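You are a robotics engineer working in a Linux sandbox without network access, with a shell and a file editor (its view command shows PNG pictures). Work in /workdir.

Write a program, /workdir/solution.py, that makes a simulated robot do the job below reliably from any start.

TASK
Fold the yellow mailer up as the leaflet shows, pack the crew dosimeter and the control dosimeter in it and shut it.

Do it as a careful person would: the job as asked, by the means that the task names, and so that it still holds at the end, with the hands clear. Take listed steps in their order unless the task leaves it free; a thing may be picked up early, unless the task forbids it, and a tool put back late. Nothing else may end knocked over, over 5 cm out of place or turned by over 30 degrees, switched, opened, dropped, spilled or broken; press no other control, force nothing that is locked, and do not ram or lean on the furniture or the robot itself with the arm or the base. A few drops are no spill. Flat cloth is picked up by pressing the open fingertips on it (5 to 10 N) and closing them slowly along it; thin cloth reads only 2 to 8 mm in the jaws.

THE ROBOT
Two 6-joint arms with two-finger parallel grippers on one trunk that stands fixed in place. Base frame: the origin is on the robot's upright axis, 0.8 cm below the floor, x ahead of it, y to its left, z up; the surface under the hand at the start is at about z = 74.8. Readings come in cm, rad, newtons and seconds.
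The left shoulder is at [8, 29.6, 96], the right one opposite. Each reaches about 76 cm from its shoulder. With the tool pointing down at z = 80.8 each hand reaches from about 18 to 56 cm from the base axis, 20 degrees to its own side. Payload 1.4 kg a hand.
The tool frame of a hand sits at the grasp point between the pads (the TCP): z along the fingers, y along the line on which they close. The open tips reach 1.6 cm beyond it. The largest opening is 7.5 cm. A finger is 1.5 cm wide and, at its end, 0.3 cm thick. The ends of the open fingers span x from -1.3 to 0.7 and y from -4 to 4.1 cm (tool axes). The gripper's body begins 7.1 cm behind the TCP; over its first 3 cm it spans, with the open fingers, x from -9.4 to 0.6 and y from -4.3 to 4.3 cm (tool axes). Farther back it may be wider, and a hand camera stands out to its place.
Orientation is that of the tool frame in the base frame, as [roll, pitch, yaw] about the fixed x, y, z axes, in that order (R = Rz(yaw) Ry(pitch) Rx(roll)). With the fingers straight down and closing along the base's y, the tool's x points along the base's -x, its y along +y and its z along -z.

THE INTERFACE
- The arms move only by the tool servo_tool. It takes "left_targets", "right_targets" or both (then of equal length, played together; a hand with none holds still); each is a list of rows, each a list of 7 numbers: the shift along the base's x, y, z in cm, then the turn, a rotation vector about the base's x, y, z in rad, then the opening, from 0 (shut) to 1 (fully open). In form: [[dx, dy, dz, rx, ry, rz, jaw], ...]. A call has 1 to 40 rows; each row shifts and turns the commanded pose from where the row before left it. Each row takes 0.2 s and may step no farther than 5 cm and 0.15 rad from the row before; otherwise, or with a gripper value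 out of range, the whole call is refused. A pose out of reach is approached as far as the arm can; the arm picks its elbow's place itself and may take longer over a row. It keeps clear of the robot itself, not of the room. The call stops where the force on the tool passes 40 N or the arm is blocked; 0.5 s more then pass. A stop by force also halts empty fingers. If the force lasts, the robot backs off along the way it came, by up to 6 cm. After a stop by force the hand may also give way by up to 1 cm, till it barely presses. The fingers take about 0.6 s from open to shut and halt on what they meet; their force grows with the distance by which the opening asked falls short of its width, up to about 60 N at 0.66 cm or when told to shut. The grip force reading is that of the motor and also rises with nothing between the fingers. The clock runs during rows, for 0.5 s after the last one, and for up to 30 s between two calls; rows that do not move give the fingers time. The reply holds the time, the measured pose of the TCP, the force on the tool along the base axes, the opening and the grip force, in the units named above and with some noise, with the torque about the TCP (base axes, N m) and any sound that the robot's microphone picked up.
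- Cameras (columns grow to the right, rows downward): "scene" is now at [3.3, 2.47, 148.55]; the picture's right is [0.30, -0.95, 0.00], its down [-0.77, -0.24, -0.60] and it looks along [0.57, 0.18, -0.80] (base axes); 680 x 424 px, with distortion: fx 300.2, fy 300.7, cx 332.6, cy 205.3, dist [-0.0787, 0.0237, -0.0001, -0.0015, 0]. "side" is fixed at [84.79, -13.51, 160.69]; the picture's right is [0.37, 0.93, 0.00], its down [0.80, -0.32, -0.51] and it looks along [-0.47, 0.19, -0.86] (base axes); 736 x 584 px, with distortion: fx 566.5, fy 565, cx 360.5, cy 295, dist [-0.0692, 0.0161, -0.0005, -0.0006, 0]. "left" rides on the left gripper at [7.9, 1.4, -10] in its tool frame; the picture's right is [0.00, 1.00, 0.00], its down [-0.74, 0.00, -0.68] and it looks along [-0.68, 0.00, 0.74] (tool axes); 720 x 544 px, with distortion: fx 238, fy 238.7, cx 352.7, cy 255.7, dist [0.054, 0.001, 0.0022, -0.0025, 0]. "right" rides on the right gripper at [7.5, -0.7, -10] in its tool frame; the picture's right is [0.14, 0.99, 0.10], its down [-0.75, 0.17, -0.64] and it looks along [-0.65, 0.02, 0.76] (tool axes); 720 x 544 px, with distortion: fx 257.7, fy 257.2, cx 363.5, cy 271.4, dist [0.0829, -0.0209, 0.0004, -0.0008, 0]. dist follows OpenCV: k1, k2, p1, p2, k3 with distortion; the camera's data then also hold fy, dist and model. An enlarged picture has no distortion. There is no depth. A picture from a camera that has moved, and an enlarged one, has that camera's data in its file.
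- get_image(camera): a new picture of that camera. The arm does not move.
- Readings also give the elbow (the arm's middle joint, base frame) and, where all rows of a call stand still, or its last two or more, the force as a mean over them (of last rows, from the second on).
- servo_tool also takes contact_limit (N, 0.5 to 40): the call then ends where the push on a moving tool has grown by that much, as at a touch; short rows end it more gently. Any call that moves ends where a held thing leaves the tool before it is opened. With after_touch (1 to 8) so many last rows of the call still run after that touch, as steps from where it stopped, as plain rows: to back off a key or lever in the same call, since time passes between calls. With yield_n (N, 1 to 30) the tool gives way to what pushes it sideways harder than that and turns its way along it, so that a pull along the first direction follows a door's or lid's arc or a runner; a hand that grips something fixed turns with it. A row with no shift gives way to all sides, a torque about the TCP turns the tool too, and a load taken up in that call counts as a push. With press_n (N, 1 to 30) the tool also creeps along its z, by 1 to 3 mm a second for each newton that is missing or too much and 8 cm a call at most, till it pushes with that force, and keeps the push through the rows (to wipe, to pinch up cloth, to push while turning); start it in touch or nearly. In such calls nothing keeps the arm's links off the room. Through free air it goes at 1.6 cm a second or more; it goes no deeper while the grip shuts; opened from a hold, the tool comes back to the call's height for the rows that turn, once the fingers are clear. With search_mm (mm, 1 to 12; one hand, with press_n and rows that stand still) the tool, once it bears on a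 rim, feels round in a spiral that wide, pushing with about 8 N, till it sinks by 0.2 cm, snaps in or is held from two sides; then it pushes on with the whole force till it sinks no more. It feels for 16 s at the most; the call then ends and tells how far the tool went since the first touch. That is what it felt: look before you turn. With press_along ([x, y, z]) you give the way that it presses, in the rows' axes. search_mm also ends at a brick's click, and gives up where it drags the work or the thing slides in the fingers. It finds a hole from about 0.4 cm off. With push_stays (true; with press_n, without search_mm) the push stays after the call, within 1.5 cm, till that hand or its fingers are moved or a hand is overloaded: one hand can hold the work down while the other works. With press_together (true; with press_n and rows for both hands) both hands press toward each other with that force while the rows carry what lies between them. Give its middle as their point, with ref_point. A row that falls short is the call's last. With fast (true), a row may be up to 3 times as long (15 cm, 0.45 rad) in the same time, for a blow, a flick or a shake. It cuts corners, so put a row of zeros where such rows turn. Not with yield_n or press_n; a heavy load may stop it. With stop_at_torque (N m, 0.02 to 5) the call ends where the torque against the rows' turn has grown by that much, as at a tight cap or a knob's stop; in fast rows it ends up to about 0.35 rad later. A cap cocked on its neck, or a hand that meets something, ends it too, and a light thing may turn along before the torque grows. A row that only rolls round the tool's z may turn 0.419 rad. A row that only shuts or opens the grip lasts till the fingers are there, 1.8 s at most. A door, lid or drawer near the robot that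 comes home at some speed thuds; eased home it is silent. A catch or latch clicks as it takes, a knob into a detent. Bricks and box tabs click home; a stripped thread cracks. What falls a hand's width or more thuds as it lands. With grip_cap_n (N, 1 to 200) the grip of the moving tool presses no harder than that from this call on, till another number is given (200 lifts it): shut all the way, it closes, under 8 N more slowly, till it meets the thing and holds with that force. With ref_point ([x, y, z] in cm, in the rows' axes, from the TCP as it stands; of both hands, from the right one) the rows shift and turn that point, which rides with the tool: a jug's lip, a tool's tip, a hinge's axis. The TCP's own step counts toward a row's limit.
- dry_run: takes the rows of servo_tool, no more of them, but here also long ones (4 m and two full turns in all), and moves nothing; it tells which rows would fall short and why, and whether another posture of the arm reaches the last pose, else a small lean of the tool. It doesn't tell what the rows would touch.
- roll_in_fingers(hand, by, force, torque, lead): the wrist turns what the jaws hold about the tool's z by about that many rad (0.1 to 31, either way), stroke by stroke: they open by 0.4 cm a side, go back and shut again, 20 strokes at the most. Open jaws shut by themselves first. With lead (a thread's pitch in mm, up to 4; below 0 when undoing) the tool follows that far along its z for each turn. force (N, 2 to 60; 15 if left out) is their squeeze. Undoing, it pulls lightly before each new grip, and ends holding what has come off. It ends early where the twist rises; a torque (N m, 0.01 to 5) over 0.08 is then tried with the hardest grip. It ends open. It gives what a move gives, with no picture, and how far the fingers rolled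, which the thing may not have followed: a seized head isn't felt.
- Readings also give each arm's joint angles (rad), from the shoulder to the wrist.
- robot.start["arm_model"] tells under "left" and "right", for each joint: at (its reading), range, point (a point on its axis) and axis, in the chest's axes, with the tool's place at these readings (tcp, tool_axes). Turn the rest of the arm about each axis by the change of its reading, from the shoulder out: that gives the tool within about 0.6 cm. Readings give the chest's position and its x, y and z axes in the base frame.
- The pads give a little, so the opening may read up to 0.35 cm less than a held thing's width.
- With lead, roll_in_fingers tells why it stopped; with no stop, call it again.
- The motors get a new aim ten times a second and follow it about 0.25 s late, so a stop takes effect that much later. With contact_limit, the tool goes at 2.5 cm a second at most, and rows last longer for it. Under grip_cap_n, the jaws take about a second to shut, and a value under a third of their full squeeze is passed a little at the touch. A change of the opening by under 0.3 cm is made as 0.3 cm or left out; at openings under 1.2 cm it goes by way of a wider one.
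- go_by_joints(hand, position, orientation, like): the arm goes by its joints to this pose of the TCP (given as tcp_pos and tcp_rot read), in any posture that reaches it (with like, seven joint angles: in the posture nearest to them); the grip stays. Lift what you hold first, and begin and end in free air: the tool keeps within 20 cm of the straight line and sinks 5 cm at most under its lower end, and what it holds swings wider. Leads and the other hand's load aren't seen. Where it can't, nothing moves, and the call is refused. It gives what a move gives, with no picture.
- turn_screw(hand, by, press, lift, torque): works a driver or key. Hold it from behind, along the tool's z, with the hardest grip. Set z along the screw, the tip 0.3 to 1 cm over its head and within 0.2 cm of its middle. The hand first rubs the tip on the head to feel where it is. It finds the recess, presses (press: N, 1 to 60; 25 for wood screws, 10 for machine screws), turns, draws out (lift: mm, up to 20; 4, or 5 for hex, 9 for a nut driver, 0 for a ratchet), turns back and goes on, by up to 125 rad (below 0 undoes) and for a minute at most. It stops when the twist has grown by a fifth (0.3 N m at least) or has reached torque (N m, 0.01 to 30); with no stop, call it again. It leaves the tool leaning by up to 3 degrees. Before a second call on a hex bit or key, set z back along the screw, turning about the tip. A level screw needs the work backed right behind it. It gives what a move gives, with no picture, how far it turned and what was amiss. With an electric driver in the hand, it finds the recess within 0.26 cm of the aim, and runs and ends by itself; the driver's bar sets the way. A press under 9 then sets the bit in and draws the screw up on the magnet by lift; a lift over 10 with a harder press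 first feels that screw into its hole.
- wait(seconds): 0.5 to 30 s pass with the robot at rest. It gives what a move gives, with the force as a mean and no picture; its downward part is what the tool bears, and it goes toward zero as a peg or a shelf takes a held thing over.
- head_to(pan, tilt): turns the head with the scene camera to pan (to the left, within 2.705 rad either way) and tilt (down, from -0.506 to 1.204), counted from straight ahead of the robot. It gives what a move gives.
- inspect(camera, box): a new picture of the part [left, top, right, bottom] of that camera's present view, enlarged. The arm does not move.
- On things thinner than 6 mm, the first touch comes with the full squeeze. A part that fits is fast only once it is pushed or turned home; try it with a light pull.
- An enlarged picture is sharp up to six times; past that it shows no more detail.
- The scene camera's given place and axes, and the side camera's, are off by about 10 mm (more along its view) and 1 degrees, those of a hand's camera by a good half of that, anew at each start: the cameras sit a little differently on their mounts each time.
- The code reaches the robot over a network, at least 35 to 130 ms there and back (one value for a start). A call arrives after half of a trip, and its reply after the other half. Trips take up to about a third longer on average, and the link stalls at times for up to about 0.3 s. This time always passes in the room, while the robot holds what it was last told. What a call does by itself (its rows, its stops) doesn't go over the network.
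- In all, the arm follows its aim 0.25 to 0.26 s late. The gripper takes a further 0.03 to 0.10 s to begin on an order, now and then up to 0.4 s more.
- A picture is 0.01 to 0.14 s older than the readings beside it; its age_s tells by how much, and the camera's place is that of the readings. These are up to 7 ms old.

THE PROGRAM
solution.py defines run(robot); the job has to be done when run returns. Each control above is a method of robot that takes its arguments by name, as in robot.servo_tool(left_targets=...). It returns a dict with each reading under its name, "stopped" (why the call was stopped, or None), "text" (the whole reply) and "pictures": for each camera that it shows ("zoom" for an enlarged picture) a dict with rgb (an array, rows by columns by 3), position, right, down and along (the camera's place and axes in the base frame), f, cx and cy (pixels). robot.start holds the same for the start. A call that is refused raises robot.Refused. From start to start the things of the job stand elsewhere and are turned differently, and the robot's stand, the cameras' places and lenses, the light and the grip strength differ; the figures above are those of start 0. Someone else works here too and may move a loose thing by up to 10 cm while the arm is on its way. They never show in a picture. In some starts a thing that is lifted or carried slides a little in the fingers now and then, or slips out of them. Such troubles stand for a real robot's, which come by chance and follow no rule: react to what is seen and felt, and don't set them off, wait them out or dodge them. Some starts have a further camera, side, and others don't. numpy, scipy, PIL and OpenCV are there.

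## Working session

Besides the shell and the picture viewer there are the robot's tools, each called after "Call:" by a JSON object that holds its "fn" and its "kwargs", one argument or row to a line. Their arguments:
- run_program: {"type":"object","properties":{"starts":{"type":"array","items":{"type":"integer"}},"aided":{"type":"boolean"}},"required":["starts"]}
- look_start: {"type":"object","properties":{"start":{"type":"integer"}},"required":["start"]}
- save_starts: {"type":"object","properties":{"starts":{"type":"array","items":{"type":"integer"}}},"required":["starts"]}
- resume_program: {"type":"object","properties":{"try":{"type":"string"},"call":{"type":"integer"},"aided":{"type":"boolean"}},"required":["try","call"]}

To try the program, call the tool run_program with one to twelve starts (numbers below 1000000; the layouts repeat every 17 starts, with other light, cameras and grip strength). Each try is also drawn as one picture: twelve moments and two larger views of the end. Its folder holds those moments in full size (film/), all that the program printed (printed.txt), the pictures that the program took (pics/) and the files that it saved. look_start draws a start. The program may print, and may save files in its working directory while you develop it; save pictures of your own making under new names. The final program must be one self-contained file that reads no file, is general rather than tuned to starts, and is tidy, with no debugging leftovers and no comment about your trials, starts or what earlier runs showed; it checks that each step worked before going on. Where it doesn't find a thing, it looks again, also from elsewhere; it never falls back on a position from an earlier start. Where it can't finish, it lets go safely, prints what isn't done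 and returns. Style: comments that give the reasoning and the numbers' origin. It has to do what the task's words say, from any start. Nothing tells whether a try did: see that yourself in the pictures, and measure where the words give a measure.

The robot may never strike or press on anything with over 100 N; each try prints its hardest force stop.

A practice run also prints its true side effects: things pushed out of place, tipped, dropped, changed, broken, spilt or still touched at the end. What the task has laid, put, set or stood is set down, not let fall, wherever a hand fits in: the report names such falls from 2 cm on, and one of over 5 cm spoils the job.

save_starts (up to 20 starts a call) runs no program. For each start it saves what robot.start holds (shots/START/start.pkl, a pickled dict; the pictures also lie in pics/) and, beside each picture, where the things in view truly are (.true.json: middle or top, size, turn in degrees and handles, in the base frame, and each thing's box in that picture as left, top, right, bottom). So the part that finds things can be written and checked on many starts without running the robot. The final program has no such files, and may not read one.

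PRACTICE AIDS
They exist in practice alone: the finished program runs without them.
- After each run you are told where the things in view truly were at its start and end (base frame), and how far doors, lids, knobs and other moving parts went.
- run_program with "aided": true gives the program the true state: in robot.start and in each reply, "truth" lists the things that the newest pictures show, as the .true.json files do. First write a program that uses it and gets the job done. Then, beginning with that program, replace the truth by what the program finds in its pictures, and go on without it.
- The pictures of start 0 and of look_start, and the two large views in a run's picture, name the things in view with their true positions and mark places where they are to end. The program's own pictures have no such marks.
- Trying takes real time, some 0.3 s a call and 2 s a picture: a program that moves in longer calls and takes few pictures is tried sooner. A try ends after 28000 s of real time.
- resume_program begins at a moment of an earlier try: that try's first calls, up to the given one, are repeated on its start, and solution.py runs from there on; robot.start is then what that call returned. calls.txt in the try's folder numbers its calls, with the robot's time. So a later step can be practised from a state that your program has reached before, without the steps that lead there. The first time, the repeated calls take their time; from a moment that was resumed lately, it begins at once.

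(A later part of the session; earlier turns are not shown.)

```bash
cd /workdir/dev && cat see.py eyes.py
```

```text
# ---------------------------------------------------------------- the mailer's shape

def blank(L, W, H):
    """The flat blank of a mailer L long, W deep and H high, in the proportions that its pictures show.

    x runs to the mailer's right and y toward its lid, from the middle of its floor. Each panel
    has the panel that it hangs on, a point on that crease, the way out from there, and its outline.
    """
    def both(half):
        return half + [(-x, y) for x, y in half[::-1]]

    a, b, c = L / 2, W / 2, L / 2 - 0.82
    lid, tuck = b + H, b + H + W - 0.2
    end, ear = tuck + H - 0.55, 0.46 * W
    corner = [(a - 3.47 + 2.2 * cosd(t), end - 2.2 + 2.2 * sind(t)) for t in (0, 22, 45, 68, 90)]
    notch = [(1.1 * sind(t), -lid + 1.1 * cosd(t)) for t in (18, 54, 90)]
    panels = {'floor': (None, (0, 0), (0, 1), both([(a, -b), (a, b)])),
              'front': ('floor', (0, -b), (0, -1), both(notch + [(a - .22, -lid), (a - .22, -b)])),
              'back': ('floor', (0, b), (0, 1), both([(a - .22, b), (a - .22, lid)])),
              'lid': ('back', (0, lid), (0, 1), both([(c, lid), (c, tuck)])),
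              'tuck': ('lid', (0, tuck), (0, 1), both([(a - 1.27, tuck)] + corner))}
    ears = [(0, .25), (ear - .4, .25), (ear, .65), (ear, .65 * H), (.55 * ear, H - .35), (0, H - .2)]
    wing = [(0, .15), (.325, .06 * W), (.53, .125 * W), (.735, .235 * W), (1, .44 * W), (1, W - 2.3), (0, W - .65)]
    for s in SIDES:
        for name, parent, x0, outline in (
                ('front ear', 'front', a - .22, [(x, -b - y) for x, y in ears]),
                ('back ear', 'back', a - .22, [(x, b + y) for x, y in ears]),
                ('wing', 'lid', c, [(x * (H - .85), lid + y) for x, y in wing]),
                ('outer', 'floor', a, [(0, -b), (H, -b), (H, b), (0, b)]),
                ('top', ('outer', s), a + H, [(0, .2 - b), (.52, .2 - b), (.52, b - .2), (0, b - .2)]),
                ('inner', ('top', s), a + H + .52, [(0, .25 - b), (H - .1, .58 - b), (H - .1, b - .58), (0, b - .25)])):
            panels[name, s] = (parent, (s * x0, 0), (s, 0), [(s * (x0 + x), y) for x, y in outline])
    return panels


def corners(state):
    """Each panel's corners in the base frame. The state holds the sizes L, W, H, the floor's place x, y, z, its
    yaw, its tilt about the back crease, and under each panel's name the angle by which that one is folded."""
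    R = rot(Z, state['yaw'])
    tilted = R @ rot(X, -state.get('tilt', 0))
    frames = {None: (tilted, [state[k] for k in 'xyz'] + (R - tilted)[:, 1] * state['W'] / 2)}
    result = {}
    for name, (parent, crease, way, outline) in blank(state['L'], state['W'], state['H']).items():
        R0, t0 = frames[parent]
        R = R0 @ rot((way[1], -way[0], 0), state[name]) if name in state else R0
        frames[name] = R, t0 + (R0 - R)[:, :2] @ crease
        result[name] = np.array(outline) @ R[:, :2].T + frames[name][1]
    return result


# ---------------------------------------------------------------- seeing

class View:
    """A picture with its camera. The rows of axes are the picture's right, its down and the way that it looks."""

    def __init__(self, picture):
        self.rgb = np.asarray(picture['rgb'], np.uint8)
        self.pos = np.array(picture['position'], float)
        self.axes = Rotation.from_matrix([picture[k] for k in ('right', 'down', 'along')]).as_matrix()
        self.focal = np.array([picture['f'], picture.get('fy', picture['f'])])
        self.centre = np.array([picture['cx'], picture['cy']])
        self.dist = np.array(picture.get('dist', np.zeros(5)), float)
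        self.size = np.array(self.rgb.shape[1::-1])
        self.hidden = np.zeros(self.rgb.shape[:2], np.uint8)
        self.doubt = (1.5, 1.5)  # cm and degrees by which the camera may be off
        self.card_hue = None  # the card's green / red under this camera's colour cast
        # The share of red and green that blue lacks: the same on lit and on shaded card.
        red, green, blue = np.moveaxis(cv2.GaussianBlur(self.rgb.astype('f4'), (0, 0), 0.8), 2, 0)
        self.yellow = (np.minimum(red, green) - blue) / (np.minimum(red, green) + 15)

    def shifted(self, shift):
        return self.pos + shift[:3], self.axes @ turn(np.radians(shift[3:])).T

    def project(self, points, shift=np.zeros(6)):
        """Pixels of points, and whether each is near enough to the axis (within 66 degrees) for the lens's model."""
        pos, axes = self.shifted(shift)
        x, y, z = axes @ (np.atleast_2d(points) - pos).T
        depth = np.maximum(z, 0.45 * np.hypot(x, y) + 1e-6)
        x, y = x / depth, y / depth
        k1, k2, p1, p2, k3 = self.dist
        r2 = x * x + y * y
        gain = 1 + r2 * (k1 + r2 * (k2 + r2 * k3)) + 2 * (p1 * y + p2 * x)
        return self.centre + self.focal * np.c_[x * gain + p2 * r2, y * gain + p1 * r2], z >= depth

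    def sample(self, image, pixels, mode=cv2.INTER_LINEAR):
        pixels = np.clip(pixels, -9, 9999).astype('f4').reshape(len(pixels), -1, 2)
        return cv2.remap(image, pixels[..., 0], pixels[..., 1], mode).squeeze()

    def hide(self, shapes):
        """Marks what these convex shapes (the robot's parts) may cover."""
        for points in shapes:
            pixels, seen = self.project(points)
            if seen.sum() > 2:
                cv2.fillConvexPoly(self.hidden, cv2.convexHull(pixels[seen].astype('i4')), 1)
        self.hidden = cv2.dilate(self.hidden, np.ones((9, 9)))

    def rim(self, panels):
        """Points on the card's outline against the background: as weights on its corners, as pixels, and their
        outward normals in the picture."""
        points = np.vstack(list(panels.values()))
        cover, found, first = np.zeros_like(self.hidden), [], 0
        for ring in panels.values():
            counts = 1 + (np.linalg.norm(np.roll(ring, -1, 0) - ring, axis=1) / 0.45).astype(int)
            edge = np.repeat(np.arange(len(ring)), counts)
            share = np.concatenate([np.arange(n) / n for n in counts])[:, None]
            start, end = np.eye(len(points))[first + edge], np.eye(len(points))[first + (edge + 1) % len(ring)]
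            cv2.fillPoly(cover, [np.round(self.project((start + share * (end - start)) @ points)[0]).astype('i4')], 1)
            weights = start + (share + 0.5 / counts[edge, None]) * (end - start)
            pixels, seen = self.project(weights @ points)
            along = self.project((weights + 1e-3 * (end - start)) @ points)[0] - pixels
            normals = along[:, ::-1] * [-1, 1] / (np.linalg.norm(along, axis=1)[:, None] + 1e-12)
            found.append((weights[seen], pixels[seen], normals[seen]))
            first += len(ring)
        weights, pixels, normals = (np.concatenate(part) for part in zip(*found))
        if len(pixels) < 2:
            return weights[:0], pixels[:0], normals[:0]
        # An edge belongs to the outline where card covers one side of it and not the other.
        near = self.sample(cover, pixels[:, None] + normals[:, None] * np.c_[[-5, -2.5, 2.5, 5]], cv2.INTER_NEAREST)
        side = (near.astype(int) @ [1, 1, -1, -1] / 2).astype(int)
        keep = ((side != 0) & (self.sample(self.hidden, pixels, cv2.INTER_NEAREST) == 0)
                & (np.minimum(pixels, self.size - pixels).min(1) > 6))
        return weights[keep], pixels[keep], (normals * side[:, None])[keep]

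    def edges(self, pixels, normals, reach):
        """Where, within reach pixels along each normal, yellow ends; and whether it does so clearly."""
        steps = np.arange(-reach - 1.5, reach + 1.6, 0.5)
        probes = np.clip(pixels[:, None] + normals[:, None] * steps[:, None], 0, self.size - 1)
        profile = self.sample(self.yellow, probes).reshape(len(pixels), -1)
        drop, steps = profile[:, :-6] - profile[:, 6:], steps[3:-3]
        drop *= self.sample(self.hidden, probes[:, 3:-3], cv2.INTER_NEAREST).reshape(drop.shape) == 0
        best = (np.minimum(drop, 0.25 + 0.2 * drop) * (1 - 0.3 * abs(steps) / reach)).argmax(1)
        peak = drop[np.arange(len(drop)), best][:, None]
        weight = np.maximum(drop - 0.6 * peak, 1e-9) * (abs(steps - steps[best, None]) < 3)
        return pixels + normals * (weight @ steps / weight.sum(1))[:, None], peak[:, 0] > 0.13

    def silhouette(self, state):
        """The pixels that the mailer covers and the robot does not."""
        cover = np.zeros_like(self.hidden)
        for ring in corners(state).values():
            cv2.fillPoly(cover, [np.round(self.project(ring)[0]).astype('i4')], 1)
        return cover > self.hidden

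    def overlap(self, state):
        """How many more yellow pixels than others the mailer's silhouette covers."""
        card = np.percentile(self.yellow, 99.5)  # it fills a hundredth of the picture at least
        return np.sign(self.yellow[self.silhouette(state)] - 0.62 * card).sum()

    def support(self, state, within=1.5):
        """On how many of the outline's points the picture agrees to within so many pixels, and how many are in view."""
        _, pixels, normals = self.rim(corners(state))
        if len(pixels) < 2:
            return 0, 0
        found, clear = self.edges(pixels, normals, within + 2)
        return (clear & (np.linalg.norm(found - pixels, axis=1) < within)).sum(), len(pixels)


def fit(views, state, doubts, reaches):
    """Draws the model's outline onto the card's edges in the views, searching less far each round.

    doubts names the entries of the state that may change, and by about how much.
    The cameras give way too, as far as their own doubt allows. Returns the new state and the cameras' shifts.
    """
    names = list(doubts)
    sigma = np.concatenate([list(doubts.values())] + [np.repeat(view.doubt, 3) for view in views])
    cameras = [(view.pos, view.axes) for view in views]

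    def unpack(x):
        x = x * sigma
        return {**state, **{k: state.get(k, 0) + d for k, d in zip(names, x)}}, x[len(names):].reshape(-1, 6)

    def misses(points, shifts):
        return np.concatenate([np.zeros(0)] + [((views[i].project(weights @ points, shifts[i])[0] - found) * normals).sum(1)
                                               for i, weights, found, normals in matches])

    x = np.zeros(len(sigma))
    for reach in reaches:
        now, shifts = unpack(x)
        panels, matches = corners(now), []
        for i, view in enumerate(views):
            view.pos, view.axes = view.shifted(shifts[i])
            weights, pixels, normals = view.rim(panels)
            if len(pixels):
                found, clear = view.edges(pixels, normals, reach)
                matches.append((i, weights[clear], found[clear], normals[clear]))
            view.pos, view.axes = cameras[i]
        for _ in range(3):
            points = np.vstack(list(corners(unpack(x)[0]).values()))
            miss, slopes = misses(points, unpack(x)[1]), []
            for k, step in enumerate(1e-3 * np.eye(len(x))):
                now, shifts = unpack(x + step)
                slopes.append(1e3 * (misses(np.vstack(list(corners(now).values())) if k < len(names) else points, shifts) - miss))
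            # Edges far from the model count less and less: they belong to something else.
            slopes, weight = np.array(slopes), 0.25 / (max(0.7, reach / 4) ** 2 + miss ** 2)
            x -= np.linalg.solve(slopes * weight @ slopes.T + np.eye(len(x)), slopes @ (weight * miss) + x)
    return unpack(x)


BEAM = 17  # the robot's own shoulder beam ends here, a hand above the table
THICK = 1.8  # a dosimeter's height
Brick = namedtuple('Brick', 'foot yaw length width')
CELL = 0.4
PLAN = np.dstack(np.meshgrid(np.arange(0, 96, CELL), np.arange(-72, 72, CELL), indexing='ij'))  # x, y of a map of the table


def from_above(view, image, z):
    """An image of the view, drawn on the map as if all in it lay at the height z."""
    points = np.c_[PLAN.reshape(-1, 2), np.full(PLAN.size // 2, z)]
    return view.sample(image, view.project(points)[0].reshape(PLAN.shape))


def cell(point):
    return tuple(np.clip(np.round((point[:2] - PLAN[0, 0]) / CELL), 0, np.array(PLAN.shape[:2]) - 1).astype(int))


def drawn(rings):
    """The cells of the map that these polygons cover."""
    cover = np.zeros(PLAN.shape[:2], np.uint8)
    for ring in rings:
        cv2.fillPoly(cover, [np.round((np.array(ring)[:, :2] - PLAN[0, 0])[:, ::-1] / CELL).astype('i4')], 1)
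    return cover


def depth_in(region):
    """How far each cell lies inside a region of the map."""
    return CELL * cv2.distanceTransform(region.astype(np.uint8), cv2.DIST_L2, 5)


def find_mailer(view, state, doubts, yaws):
    """Slides and turns the mailer's silhouette over the map till it covers most yellow and least else."""
    yellow = from_above(view, view.yellow, state['z'])
    card = np.sort(yellow.ravel())[-int(200 / CELL ** 2)]  # however it is folded, more card than this shows
    votes = np.clip((yellow / card - 0.7) * 6, -1, 1).astype('f4')
    guesses = []
    for yaw in yaws:
        shadows = [view.pos + (ring - view.pos) * (state['z'] - view.pos[2]) / (ring[:, 2:] - view.pos[2])
                   for ring in corners({**state, 'x': 40, 'y': 0, 'yaw': yaw}).values()]
        stencil = drawn(shadows)[20:180, 100:260].astype('f4')  # 32 cm each way from that place
        stencil -= 0.7 * cv2.GaussianBlur(stencil, (0, 0), 5) * (stencil == 0)
        score = cv2.filter2D(votes, -1, stencil, borderType=cv2.BORDER_CONSTANT)
        x, y = PLAN[np.unravel_index(score.argmax(), score.shape)]
        guesses.append((score.max(), {**state, 'x': x, 'y': y, 'yaw': yaw}))
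    peaks = [g for g, a, b in zip(guesses, guesses[1:] + guesses, guesses[-1:] + guesses) if g[0] >= max(a[0], b[0])]
    fits = [fit([view], guess, dict(doubts, x=3, y=3, yaw=6), (10, 8, 5, 3, 2))[0]
            for _, guess in sorted(peaks, key=lambda g: -g[0])[:4]]
    return max(fits, key=lambda found: view.support(found)[0])


def find_table(view, state):
    """The table on the map: the even surface that borders on the blank, out to its edges and to the leaflet."""
    shade = np.log(cv2.GaussianBlur(view.rgb.astype('f4'), (0, 0), 1.2) + 10)
    slope = from_above(view, np.hypot(*np.gradient(shade, axis=(0, 1))).max(2), state['z'])
    shade, cover = from_above(view, shade, state['z']), drawn(corners(state).values())
    free = (cover == 0) & (PLAN[..., 0] > BEAM + 3) & (shade[..., 0] > 0)
    border = free & (cv2.dilate(cover, np.ones((19, 19))) > 0)
    even = free & (slope < max(0.018, 2.5 * np.percentile(slope[border], 25)))
    labels = cv2.connectedComponents(cv2.erode(even.astype(np.uint8), np.ones((5, 5))), connectivity=4)[1]
    names, counts = np.unique(labels[border & (labels > 0)], return_counts=True)
    if not len(names):
        raise Failed('the table is not seen')
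    usual = np.median(shade[labels == names[counts.argmax()]], axis=0)
    alike = [k for k in names if abs(np.median(shade[labels == k], axis=0) - usual).max() < 0.3]
    bare = cv2.dilate(np.isin(labels, alike).astype(np.uint8), np.ones((9, 9)))
    # The table goes on under the blank and the dosimeters, but not where the blank overhangs it.
    hull = cv2.fillConvexPoly(np.zeros_like(bare), cv2.convexHull(cv2.findNonZero(bare)), 1)
    return hull & cv2.morphologyEx(bare | cover, cv2.MORPH_CLOSE, np.ones((45, 45)))


def tint(view, name):
    """Above 0 where a pixel has the colour of the orange (crew) or the blue (control) dosimeter."""
    red, green, blue = np.moveaxis(cv2.GaussianBlur(view.rgb.astype('f4'), (0, 0), 0.7) + 8, 2, 0)
    if name == 'crew':  # in any light its green / red is about 0.7 of the card's
        return np.minimum(0.85 - green / red / view.card_hue, 0.6 - blue / red)
    return np.minimum(0.62 - red / blue, 0.85 - green / blue)


def find_dosimeter(view, name, table, z):
    """That dosimeter, lying on the table at the height z; None if it is not in the view."""
    colour = tint(view, name)
    found = []
    for ring in cv2.findContours((colour > 0).astype(np.uint8), cv2.RETR_EXTERNAL, cv2.CHAIN_APPROX_NONE)[0]:
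        rays = np.c_[cv2.undistortPoints((ring - view.centre) / view.focal, np.eye(3), view.dist)[:, 0], np.ones(len(ring))] @ view.axes
        if len(ring) < 30 or rays[:, 2].max() > -0.2:
            continue
        # A brick's plan is what its outline has in common when cast on the planes of its foot and of its top.
        area, plan = cv2.intersectConvexConvex(*(cv2.convexHull((view.pos + rays * (h - view.pos[2]) / rays[:, 2:])[:, :2].astype('f4'))
                                                 for h in (z + 0.2, z + THICK - 0.2)))
        if area < 15:
            continue
        middle, (a, b), yaw = cv2.minAreaRect(plan)
        inside = cv2.drawContours(np.zeros(colour.shape, np.uint8), [ring], 0, 1, -1) > 0
        if 6 < max(a, b) < 11 and 2.2 < min(a, b) < 6.6 and area > 0.7 * a * b and (drawn([plan[:, 0]]) & table).any():
            found.append((np.percentile(colour[inside], 70), Brick(np.array([*middle, z]), yaw + 90 * (b > a), max(a, b), min(a, b))))
    strength, brick = max(found, key=lambda f: f[0], default=(0, None))
    return brick if strength > 0.07 else None

def hand_shapes(aim):
    """Convex lumps of points that hold a hand's two fingers, its palm, its motor and its camera."""
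    finger = (.7, 1.7, .3), (-.6, 1.7, .3), (.7, -1, .8), (.7, -6, 2.7), (-9, -6, 2.7)  # x, z and the thickness there
    lumps = [[(x, side * (aim.gap / 2 + y), z) for x, z, thick in finger for y in (0, thick)] for side in SIDES]
    lumps += [list(product((-10, -5, .8), (-5, 0, 5), (-5.5, -9))), list(product((-8.5, -1), (-3, 3), (-9, -20))),
              list(product((-2, 10.5), (-2, 2), (-10, -13.5)))]
    return [aim.pos + np.array(lump) @ aim.rot.T for lump in lumps]


def link_shapes(s, q):
    """The same for an arm's links."""
    places, cube = arm_at(s, q)[3], np.array(list(product((-4, 4), repeat=3)))
    return [np.r_[a + cube, b + cube] for a, b in zip(places[1:4], places[2:])]


def relative(state, pos, axes):
    """A camera's place and axes in the mailer's frame."""
    R = rot(Z, state['yaw'])
    return R.T @ (pos - [state[k] for k in 'xyz']), axes @ R


class Eyes:
    """Takes pictures whose cameras' places are corrected, and learns these corrections and the joints' offsets."""

    def __init__(self, rig):
        self.rig, self.robot = rig, rig.robot
        self.mounts = {s: np.zeros(6) for s in SIDES}
        self.head, self.whole = np.zeros(6), None
        self.hues = {}  # by hand, and under None the head's
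        self.trusted = False

    def finish(self, view, own=None):
        for s in SIDES:
            shapes = hand_shapes(self.rig.pose(s)) + link_shapes(s, self.rig.joints(s))
            view.hide(shapes[:3] if s == own else shapes)
        view.card_hue = self.hues.get(own)
        return view

    def learn_hue(self, views, state, own=None):
        red, green, _ = np.median(np.vstack([view.rgb[view.silhouette(state)] for view in views]), axis=0) + 8
        self.hues[own] = green / red

    def scene(self, point=None, radius=0):
        """The head camera's whole picture, or an enlarged one of what lies within radius of a point."""
        if point is None:
            picture = self.whole = self.robot.get_image(camera='scene')['pictures']['scene']
        else:
            whole = View(self.whole)
            middle = np.clip(whole.project(point, self.head)[0][0], 0, whole.size)
            half = radius * whole.focal / np.linalg.norm(point - whole.pos)
            box = np.r_[np.maximum(middle - half, 0), np.minimum(middle + half, whole.size)]
            picture = self.robot.inspect(camera='scene', box=box.astype(int).tolist())['pictures']['zoom']
        view = View(picture)
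        view.pos, view.axes = view.shifted(self.head)
        if self.trusted:
            view.doubt = (0.1, 0.05)
        return self.finish(view)

    def hand(self, s):
        view, read = View(self.robot.get_image(camera=HAND[s])['pictures'][HAND[s]]), self.rig.reading(s)
        view.arm = s, self.rig.joints(s) - self.rig.offsets[s], read.rot.T @ (view.pos - read.pos), view.axes @ read.rot
        view.pos, view.axes = self.camera(view.arm, self.rig.offsets[s], self.mounts[s])
        view.doubt = (0.2, 0.4) if self.trusted else (2, 3)
        return self.finish(view, s)

    @staticmethod
    def camera(arm, offsets, mount):
        s, q, place, axes = arm
        pos, R = arm_at(s, q + offsets)[:2]
        return pos + R @ (place + mount[:3]), axes @ (R @ turn(np.radians(mount[3:]))).T

    @staticmethod
    def resect(view, state):
        """Where the camera truly stood, in the frame of the flat blank that it shows; None if that is not clear."""
        start, tries = (view.pos, view.axes), []
        for nod in (0, 0), (5, 0), (-5, 0), (0, 5), (0, -5), (7, 7), (7, -7), (-7, 7), (-7, -7):
            view.pos, view.axes = view.shifted(np.r_[0, 0, 0, nod @ view.axes[:2]])
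            for reaches in (30, 22, 14), (8, 4, 2):
                view.pos, view.axes = view.shifted(fit([view], state, {}, reaches)[1][0])
            hits, seen = view.support(state)
            tries.append((hits, seen, view.pos, view.axes))
            view.pos, view.axes = start
            if hits > max(60, 0.75 * seen):
                break
        hits, seen, pos, axes = max(tries, key=lambda t: t[0])
        return relative(state, pos, axes) if hits > max(60, 0.55 * seen) else None

    def calibrate(self, state, scene, sightings):
        """Finds the joints' offsets, the cameras' mounts, and the blank's true place and scale, that together explain
        where the cameras stood over the blank. scene and sightings pair views with their resections."""
        # What to expect of each unknown: the blank's x, y, z, yaw and scale, then each arm's offsets and mount.
        sigma = np.r_[3, 3, 2, 3, 0.03, np.tile(np.r_[np.radians([1, 1.5, 1.5, 2, 1.5, 1]), [0.6] * 6], 2)]

        def unpack(x):
            x = x * sigma
            R = rot(Z, state['yaw'] + x[3])
            return x, dict(zip(SIDES, x[5:].reshape(2, 2, 6))), lambda pos, axes: (
                x[:3] + [state[k] for k in 'xyz'] + (1 + x[4]) * R @ pos, axes @ R.T)

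        def head(placed):
            pos, axes = placed(*scene[1])
            return np.r_[pos - scene[0].pos, np.degrees(rotvec(axes.T @ scene[0].axes))]

        def misses(x):
            _, arms, placed = unpack(x)
            rows = [x, head(placed) / 1.5]
            for view, resection in sightings:
                (pos, axes), (true_pos, true_axes) = self.camera(view.arm, *arms[view.arm[0]]), placed(*resection)
                # Compared 15 cm ahead of the lens, where the fingertips are; the joints' play leaves 0.17 cm and 0.3 degrees.
                rows += [(pos + 15 * axes[2] - true_pos - 15 * true_axes[2]) / 0.17, np.degrees(rotvec(axes.T @ true_axes)) / 0.3]
            return np.concatenate(rows)

        x, arms, placed = unpack(least_squares(misses, np.zeros(len(sigma)), loss='soft_l1', f_scale=2.5, xtol=1e-4).x)
        for s in SIDES:
            self.rig.offsets[s], self.mounts[s] = arms[s]
        self.head, self.trusted = head(placed), True
        return {**{k: state[k] + d for k, d in zip(('x', 'y', 'z', 'yaw'), x)}, **{k: state[k] * (1 + x[4]) for k in 'LWH'}}
```

```bash
cd /workdir/dev && cat harness.py mk.py ed.py sm.sh l3.sh; ls /workdir /workdir/runs 2>/dev/null | tail -30
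```

```text
# ================================================================ development harness
import sys, time, pickle, json, base64, zlib, traceback
np.set_printoptions(precision=1, suppress=True, linewidth=200)
SH={'front wall':'F','back wall':'B','lid':'lid','tuck flap':'tuck'}
KEY={'F':'front','B':'back','lid':'lid','tuck':'tuck'}
for _s,_a in HAND.items():
    for _n,_k,_m in (('front ear','fe','front ear'),('back ear','be','back ear'),('outer wall','O','outer'),('wall top','T','top'),('inner wall','I','inner'),('lid wing','W','wing')):
        SH[_a+' '+_n]=_a[0]+_k; KEY[_a[0]+_k]=(_m,_s)
TRUTH={}; HIST=[]; LOOKS=[]
def say(*a):
    with open('log.txt','a') as f: print(*a,file=f)
def vec(v,n=1): return '['+' '.join(f'{x:.{n}f}' for x in v)+']'
def angs(r):
    T={t['name'].replace('yellow mailer ',''):t for t in r.get('truth',[])}; m=T.get('yellow mailer')
    return (f"{vec(m['centre'])} {m['yaw']:.0f}/{m['tilt']} " if m else '')+' '.join(f"{SH[n]}={T[n]['now']:.0f}" for n in SH if n in T and abs(T[n]['now'])>1.5)
def boxtext(b): return f"{vec([b[k] for k in 'xyz'])} {b['yaw']:.0f}/{b.get('tilt',0):.0f} "+' '.join(f"{k}={b[n]:.0f}" for k,n in KEY.items() if abs(b.get(n,0))>1.5)
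class Spy:
    def __init__(s,robot): s.r=robot; s.Refused=robot.Refused; s.start=robot.start if 'left_tcp_pos' in robot.start else robot.wait(seconds=.5); s.t=s.start['t']; s.last=s.start
    def __getattr__(s,name):
        def call(**kw):
            r=getattr(s.r,name)(**kw); s.t=r.get('t',s.t); s.last=r
            for t in r.get('truth',[]): TRUTH[t['name'].replace('yellow mailer ','')]=t
            return r
        return call
def caller():
    f=sys._getframe(2); return f'{f.f_code.co_name}:{f.f_lineno-f.f_code.co_firstlineno}'
_move=Rig.move
def move(self,paths,*a,**kw):
    tag=caller(); ends={s:p if isinstance(p,Aim) else p[-1] for s,p in paths.items()}
    for s,p in paths.items():
        m=min(leeway(s,x) for x in ([p] if isinstance(p,Aim) else p))
        if m<.05: say('   IK!',tag,s,round(m,2))
    try: _move(self,paths,*a,**kw)
    finally:
        r=self.reply; out=f"{r['t']:.0f} {tag}"
        for s,e in ends.items(): out+=f" {HAND[s][0]} e{vec(self.pose(s).pos-e.pos)} F{vec(self.force(s),0)}"+(f" g{self.reading(s).gap}" if self.reading(s).gap>.05 else '')
        known=('t:','left_','right_','left joints','right joints','chest','head pan')
        say(out,*[l.replace("out of reach, approached as far as the arm can","OOR")[:200] for l in r['text'].split('\n') if not l.startswith(known)],'::',angs(r))
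        HIST.append(dict(tag=tag,t=r['t'],aim=dict(self.aim),pose={s:self.pose(s) for s in SIDES},truth=r.get('truth')))
Rig.move=move
_look=Job.look
def look(self,*a,**kw):
    tag=caller()
    before=dict(self.box)
    try: return _look(self,*a,**kw)
    finally:
        LOOKS.append(dict(tag=tag,a=a,kw=kw,before=before,after=dict(self.box),truth=dict(TRUTH),
            views=[{k:(cv2.imencode('.png',v)[1] if k in('rgb','hidden') else v) for k,v in vars(w).items() if k!='yellow'} for w in self.views]))
        pickle.dump(LOOKS,open('looks.pkl','wb'))
        say('   LOOK',tag,vec(self.views[0].support(self.box,2.5),0),boxtext(self.box),'  TRUE',angs(self.robot.last))
Job.look=look
def plain(x):
    if isinstance(x,(Aim,Brick)): return (type(x).__name__,*x)
    if isinstance(x,dict): return {k:plain(v) for k,v in x.items()}
    if isinstance(x,list): return [plain(v) for v in x]
    return x
def fancy(x):
    if isinstance(x,tuple) and len(x) and isinstance(x[0],str) and x[0] in('Aim','Brick'): return globals()[x[0]](*x[1:])
    if isinstance(x,dict): return {k:fancy(v) for k,v in x.items()}
    return x
def parts(job): return dict(job=job,rig=job.rig,eyes=job.eyes)
def checkpoint(job,i):
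    job.rig.wait(.5)
    st={n:plain({k:v for k,v in vars(o).items() if k not in('robot','rig','eyes','views')}) for n,o in parts(job).items()}
    if st['eyes']['whole']: st['eyes']['whole']['rgb']=np.zeros_like(st['eyes']['whole']['rgb'])
    CHECK[i]=(job.robot.t,st); pickle.dump(CHECK,open('check.pkl','wb')); pickle.dump(plain(HIST),open('hist.pkl','wb'))
NTRY=3; CHECK={}; RESUME=None; SIDE={}
def snap(job,size=22):
    r=job.robot
    if 'x' not in job.box: return
    if 'c' not in SIDE:
        try: SIDE['c']=View(r.get_image(camera='side')['pictures']['side'])
        except r.Refused: SIDE['c']=None
    p=job.frame().origin+6*Z; v=SIDE['c']
    if v is None: job.eyes.scene(p,size); return
    m=v.project(p)[0][0]; h=size*v.focal/np.linalg.norm(p-v.pos)*[1,.8]
    r.inspect(camera='side',box=np.r_[np.maximum(m-h,0),np.minimum(m+h,v.size)].astype(int).tolist())
def run(robot):
    job=Job(Spy(robot))
    if RESUME:
        for n,o in parts(job).items(): vars(o).update(fancy(pickle.loads(zlib.decompress(base64.b64decode(RESUME[min(RESUME,key=lambda t:abs(t-job.robot.t))])))[n]))
    notes=[]
    try:
        for what,fn,*args in STEPS[FIRST:LAST]:
            step=fn.__name__+''.join(map(str,args))
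            checkpoint(job,step); say('==',step); t0=time.process_time()
            for k in range(NTRY):
                try: fn(job,*args); break
                except Failed as e:
                    say('RETRY',e); notes.append(f'{step}: {e}'); snap(job); job.stand_back()
                    if k==NTRY-1: raise
            say('   cpu',round(time.process_time()-t0,1),'box',boxtext(job.box))
            snap(job)
        checkpoint(job,'end'); print('DONE',angs(job.rig.reply),notes)
    except Failed as e: print('FAILED',angs(job.rig.reply),notes); say('FAILED',e); snap(job)
    except Exception: print(traceback.format_exc()[-700:])
    pickle.dump(plain(HIST),open('hist.pkl','wb')); json.dump(TRUTH,open('truth.json','w'))
#!/usr/bin/env python3
"""mk.py [-r RUN] first..last"""
import sys,pickle,glob,py_compile,base64,zlib,os
sys.path.insert(0,'/workdir/dev')
from lib import STEPS
D='/workdir/dev/'; a=sys.argv[1:]; run=None
if a[0]=='-r': run=a[1]; a=a[2:]
ALL=[f.__name__+''.join(map(str,x)) for _,f,*x in STEPS]
i,j=[[k for k,s in enumerate(ALL) if s.startswith(n)][0] if n else None for n in a[0].split('..')]
extra=f'\nFIRST,LAST={i},{None if j is None else j+1}\n'
if run:
    R={}
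    for r in run.split(','):
        d=glob.glob(f'/workdir/runs/{r}')[0]; C=pickle.load(open(d+'/check.pkl','rb')); t,st=C.get(ALL[i]) or C[a[1]]
        L=[l.split() for l in open(d+'/calls.txt').read().strip().split('\n') if 'wait' in l]
        call=min(L,key=lambda l:abs(float(l[1])-t)); print(os.path.basename(d),'call',call[0],call[1],t)
        R[t]=base64.b64encode(zlib.compress(pickle.dumps(st)))
    extra+='RESUME='+repr(R)+'\n'
files=['core.py','see.py','eyes.py']+sorted(os.path.basename(f) for f in glob.glob(D+'job[0-8].py'))+['harness.py']
open('/workdir/solution.py','w').write('\n'.join(open(D+f).read() for f in files)+extra)
py_compile.compile('/workdir/solution.py',doraise=True)
def sub(f,a,b):
    s=open(f).read(); assert s.count(a)==1,(f,a,s.count(a)); open(f,'w').write(s.replace(a,b))
def span(f,a,b,new):
    s=open(f).read(); i=s.index(a); j=s.index(b,i) if b else len(s); open(f,'w').write(s[:i]+new+s[j:])
#!/bin/bash
# sm.sh run : retries and oddities
for d in /workdir/runs/$1*; do echo "# $(basename $d)"; grep -E "RETRY|leant|thud|IK!|stops so far" $d/log.txt | cut -c1-130 | awk '!s[$2]++' | head -6; done
#!/bin/bash
/workdir/dev/l.sh "$1" "$2" "$3" "$4" 400 | sed -E 's/ [lr]([fb]e|O|T|I)=(8[5-9]|9[0-6])//g; s/ [FB]=(8[7-9]|9[0-1])//g; s/ 7[2-5]\.[0-9]\]/]/g' | cut -c1-${5:-220}
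068_start55
069_start55
070_start40
071_start0
072_start55
073_start35
074_start0
075_start38
075_start46
075_start47
075_start48
075_start49
075_start50
075_start51
076_start0
077_start47
077_start48
077_start49
077_start50
078_start48
079_start0
080_start0
081_start52
081_start53
081_start54
081_start56
081_start57
081_start58
081_start59
081_start65
```

```bash
cd /workdir/dev && cat l.sh cal.py lib.py; mkdir -p v081 && cp core.py see.py eyes.py job?.py v081/; grep -n "^==\|RETRY" ../runs/081_start53/log.txt ../runs/081_start65/log.txt ../runs/081_start54/log.txt | cut -c1-150
```

```text
#!/bin/bash
# l.sh run_glob from to [exclude] [width]
for d in /workdir/runs/$1*; do echo "# $(basename $d)"; sed -n "/== $2/,/== ${3:-zzz}/p" $d/log.txt | grep -Ev "cpu|^==|${4:-zzzz}" | sed -E 's/-0([] ])/0\1/g; s/([[ -])0\./\1./g; s/  +/ /g' | cut -c1-${5:-200}; done
from lib import *
import time
def load(d):
    f=d+'/sight.pkl'
    if os.path.exists(f): return pickle.load(open(f,'rb'))
    Hs=[h for h in pickle.load(open(d+'/hist.pkl','rb')) if h['tag'].startswith('sight:6')]
    doubts=dict(PLACE, L=1.5, W=1, H=0.5)
    whole=View(loadpic(sorted(glob.glob(d+'/pics/*_scene.png'))[1])); whole.doubt=(.01,.01)
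    box=find_mailer(whole,dict(L=17.2,W=11.9,H=5.2,z=TABLE),doubts,range(-180,180,6))
    zoom=View(loadpic(sorted(glob.glob(d+'/pics/*_zoom.png'))[0])); box,(shift,)=fit([zoom],box,doubts,(10,6,3,2))
    rig=Rig.__new__(Rig); rig.offsets={s:np.zeros(6) for s in SIDES}; S=[]
    for k,s in enumerate(SIDES):
        for f_,h in zip(sorted(glob.glob(f'{d}/pics/*_{HAND[s]}.png'))[1:10],Hs[9*k:]):
            v=View(loadpic(f_)); p=Aim(*h['pose'][s][1:]); read=rig.command(s,p); q=joints_for(s,*p[:2])
            v.arm=s,q,read.rot.T@(v.pos-read.pos),v.axes@read.rot
            v.pos,v.axes=Eyes.camera(v.arm,np.zeros(6),np.zeros(6)); v.doubt=(2,3); v.hide(hand_shapes(p)[:3])
            r=Eyes.resect(v,box)
            if r: S.append((v,r))
    out=box,zoom,shift,S; pickle.dump(out,open(f,'wb')); return out
def report(d,box,eyes):
    Ls=pickle.load(open(d+'/looks.pkl','rb')); T=Ls[0]['truth']; m=np.array(T['yellow mailer']['centre']); b=box
    def dist(n): return np.mean([np.linalg.norm(np.array(T[k]['centre'])-m) for k in T if k.endswith(n)])
    return f"i{b['L']/2+1.5*b['H']+.47-dist('inner wall'):+.2f} b{b['W']/2+b['H']/2-dist('back wall'):+.2f} l{1.0*b['W']+b['H']-.1-dist('lid'):+.2f} xyz{np.round([b[k] for k in 'xyz']-m,1)} {wrap(b['yaw']-T['yellow mailer']['yaw']):+.0f}"
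def mk():
    rig=Rig.__new__(Rig); rig.offsets={s:np.zeros(6) for s in SIDES}; rig.robot=None; return Eyes(rig)
if __name__=='__main__':
  for d in sorted(sum((glob.glob(f'/workdir/runs/{a}*') for a in sys.argv[1:]),[])):
    box,zoom,shift,S=load(d); e=mk()
    a=report(d,e.calibrate(box,(zoom,relative(box,*zoom.shifted(shift))),S),e)
    t=time.process_time(); R=rot(Z,box['yaw']); o=np.array([box[k] for k in 'xyz']); z0=zoom.pos,zoom.axes
    zoom.pos,zoom.axes=zoom.shifted(shift)
    for v,(p,ax) in S: v.pos,v.axes=o+R@p,ax@R.T
    V=[zoom]+[v for v,_ in S]; b2,sh=fit(V,box,dict(L=.3,W=.3,H=.2),(3,2))
    rs=[relative(b2,*v.shifted(x)) for v,x in zip(V,sh)]; zoom.pos,zoom.axes=z0; t=time.process_time()-t
    e=mk(); print(d[14:],len(S),a,' || ',report(d,e.calibrate(b2,(zoom,rs[0]),list(zip(V[1:],rs[1:]))),e),round(t,1),flush=True)
import glob as _g, os as _o, sys
sys.path.insert(0,'/workdir/dev')
from util import *
open('/tmp/all.py','w').write('\n'.join(open('/workdir/dev/'+_f).read() for _f in ['core.py','see.py','eyes.py']+sorted(_o.path.basename(f) for f in _g.glob('/workdir/dev/job[0-8].py'))))
exec(compile(open('/tmp/all.py').read(),'/tmp/all.py','exec'))
np.set_printoptions(precision=2,suppress=True,linewidth=200)
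def mkview(d):
    v=View.__new__(View); vars(v).update(d); v.rgb=cv2.imdecode(d['rgb'],-1); v.hidden=cv2.imdecode(d['hidden'],-1)
    red, green, blue = np.moveaxis(cv2.GaussianBlur(v.rgb.astype('f4'), (0, 0), 0.8), 2, 0)
    v.yellow = (np.minimum(red, green) - blue) / (np.minimum(red, green) + 15)
    return v
../runs/081_start53/log.txt:1:== survey
../runs/081_start53/log.txt:24:== make_room
../runs/081_start53/log.txt:36:== slide
../runs/081_start53/log.txt:61:== fold_walls
../runs/081_start53/log.txt:96:== turn_round
../runs/081_start53/log.txt:101:== fold_ears1
../runs/081_start53/log.txt:115:== fold_ears-1
../runs/081_start53/log.txt:130:== raise_side-1
../runs/081_start53/log.txt:138:== roll_side-1
../runs/081_start53/log.txt:159:== raise_side1
../runs/081_start53/log.txt:172:RETRY the right side flap does not stay up
../runs/081_start53/log.txt:186:RETRY the right side flap does not stay up
../runs/081_start53/log.txt:200:RETRY the right side flap does not stay up
../runs/081_start65/log.txt:1:== survey
../runs/081_start65/log.txt:24:== make_room
../runs/081_start65/log.txt:36:== slide
../runs/081_start65/log.txt:60:== fold_walls
../runs/081_start65/log.txt:95:== turn_round
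../runs/081_start65/log.txt:100:== fold_ears1
../runs/081_start65/log.txt:114:== fold_ears-1
../runs/081_start65/log.txt:129:== raise_side-1
../runs/081_start65/log.txt:137:== roll_side-1
../runs/081_start65/log.txt:159:== raise_side1
../runs/081_start65/log.txt:173:== roll_side1
../runs/081_start65/log.txt:189:== packcrew
../runs/081_start65/log.txt:225:== packcontrol
../runs/081_start65/log.txt:240:== fold_wing1
../runs/081_start65/log.txt:259:== fold_wing-1
../runs/081_start65/log.txt:279:== fold_tuck1
../runs/081_start65/log.txt:293:== shut_lid1
../runs/081_start65/log.txt:317:RETRY the mailer does not look as it should
../runs/081_start65/log.txt:322:RETRY the mailer does not look as it should
../runs/081_start65/log.txt:327:RETRY the mailer does not look as it should
../runs/081_start54/log.txt:1:== survey
../runs/081_start54/log.txt:24:== make_room
../runs/081_start54/log.txt:35:== slide
../runs/081_start54/log.txt:82:RETRY the blank does not slide into place
../runs/081_start54/log.txt:92:== fold_walls
../runs/081_start54/log.txt:114:RETRY a move fell short (out of reach)
../runs/081_start54/log.txt:119:RETRY a move fell short (stopped in row 13 (right hand): the force on the tool passed its limit at 40 N (the readings 
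../runs/081_start54/log.txt:155:RETRY the mailer does not look as it should
```

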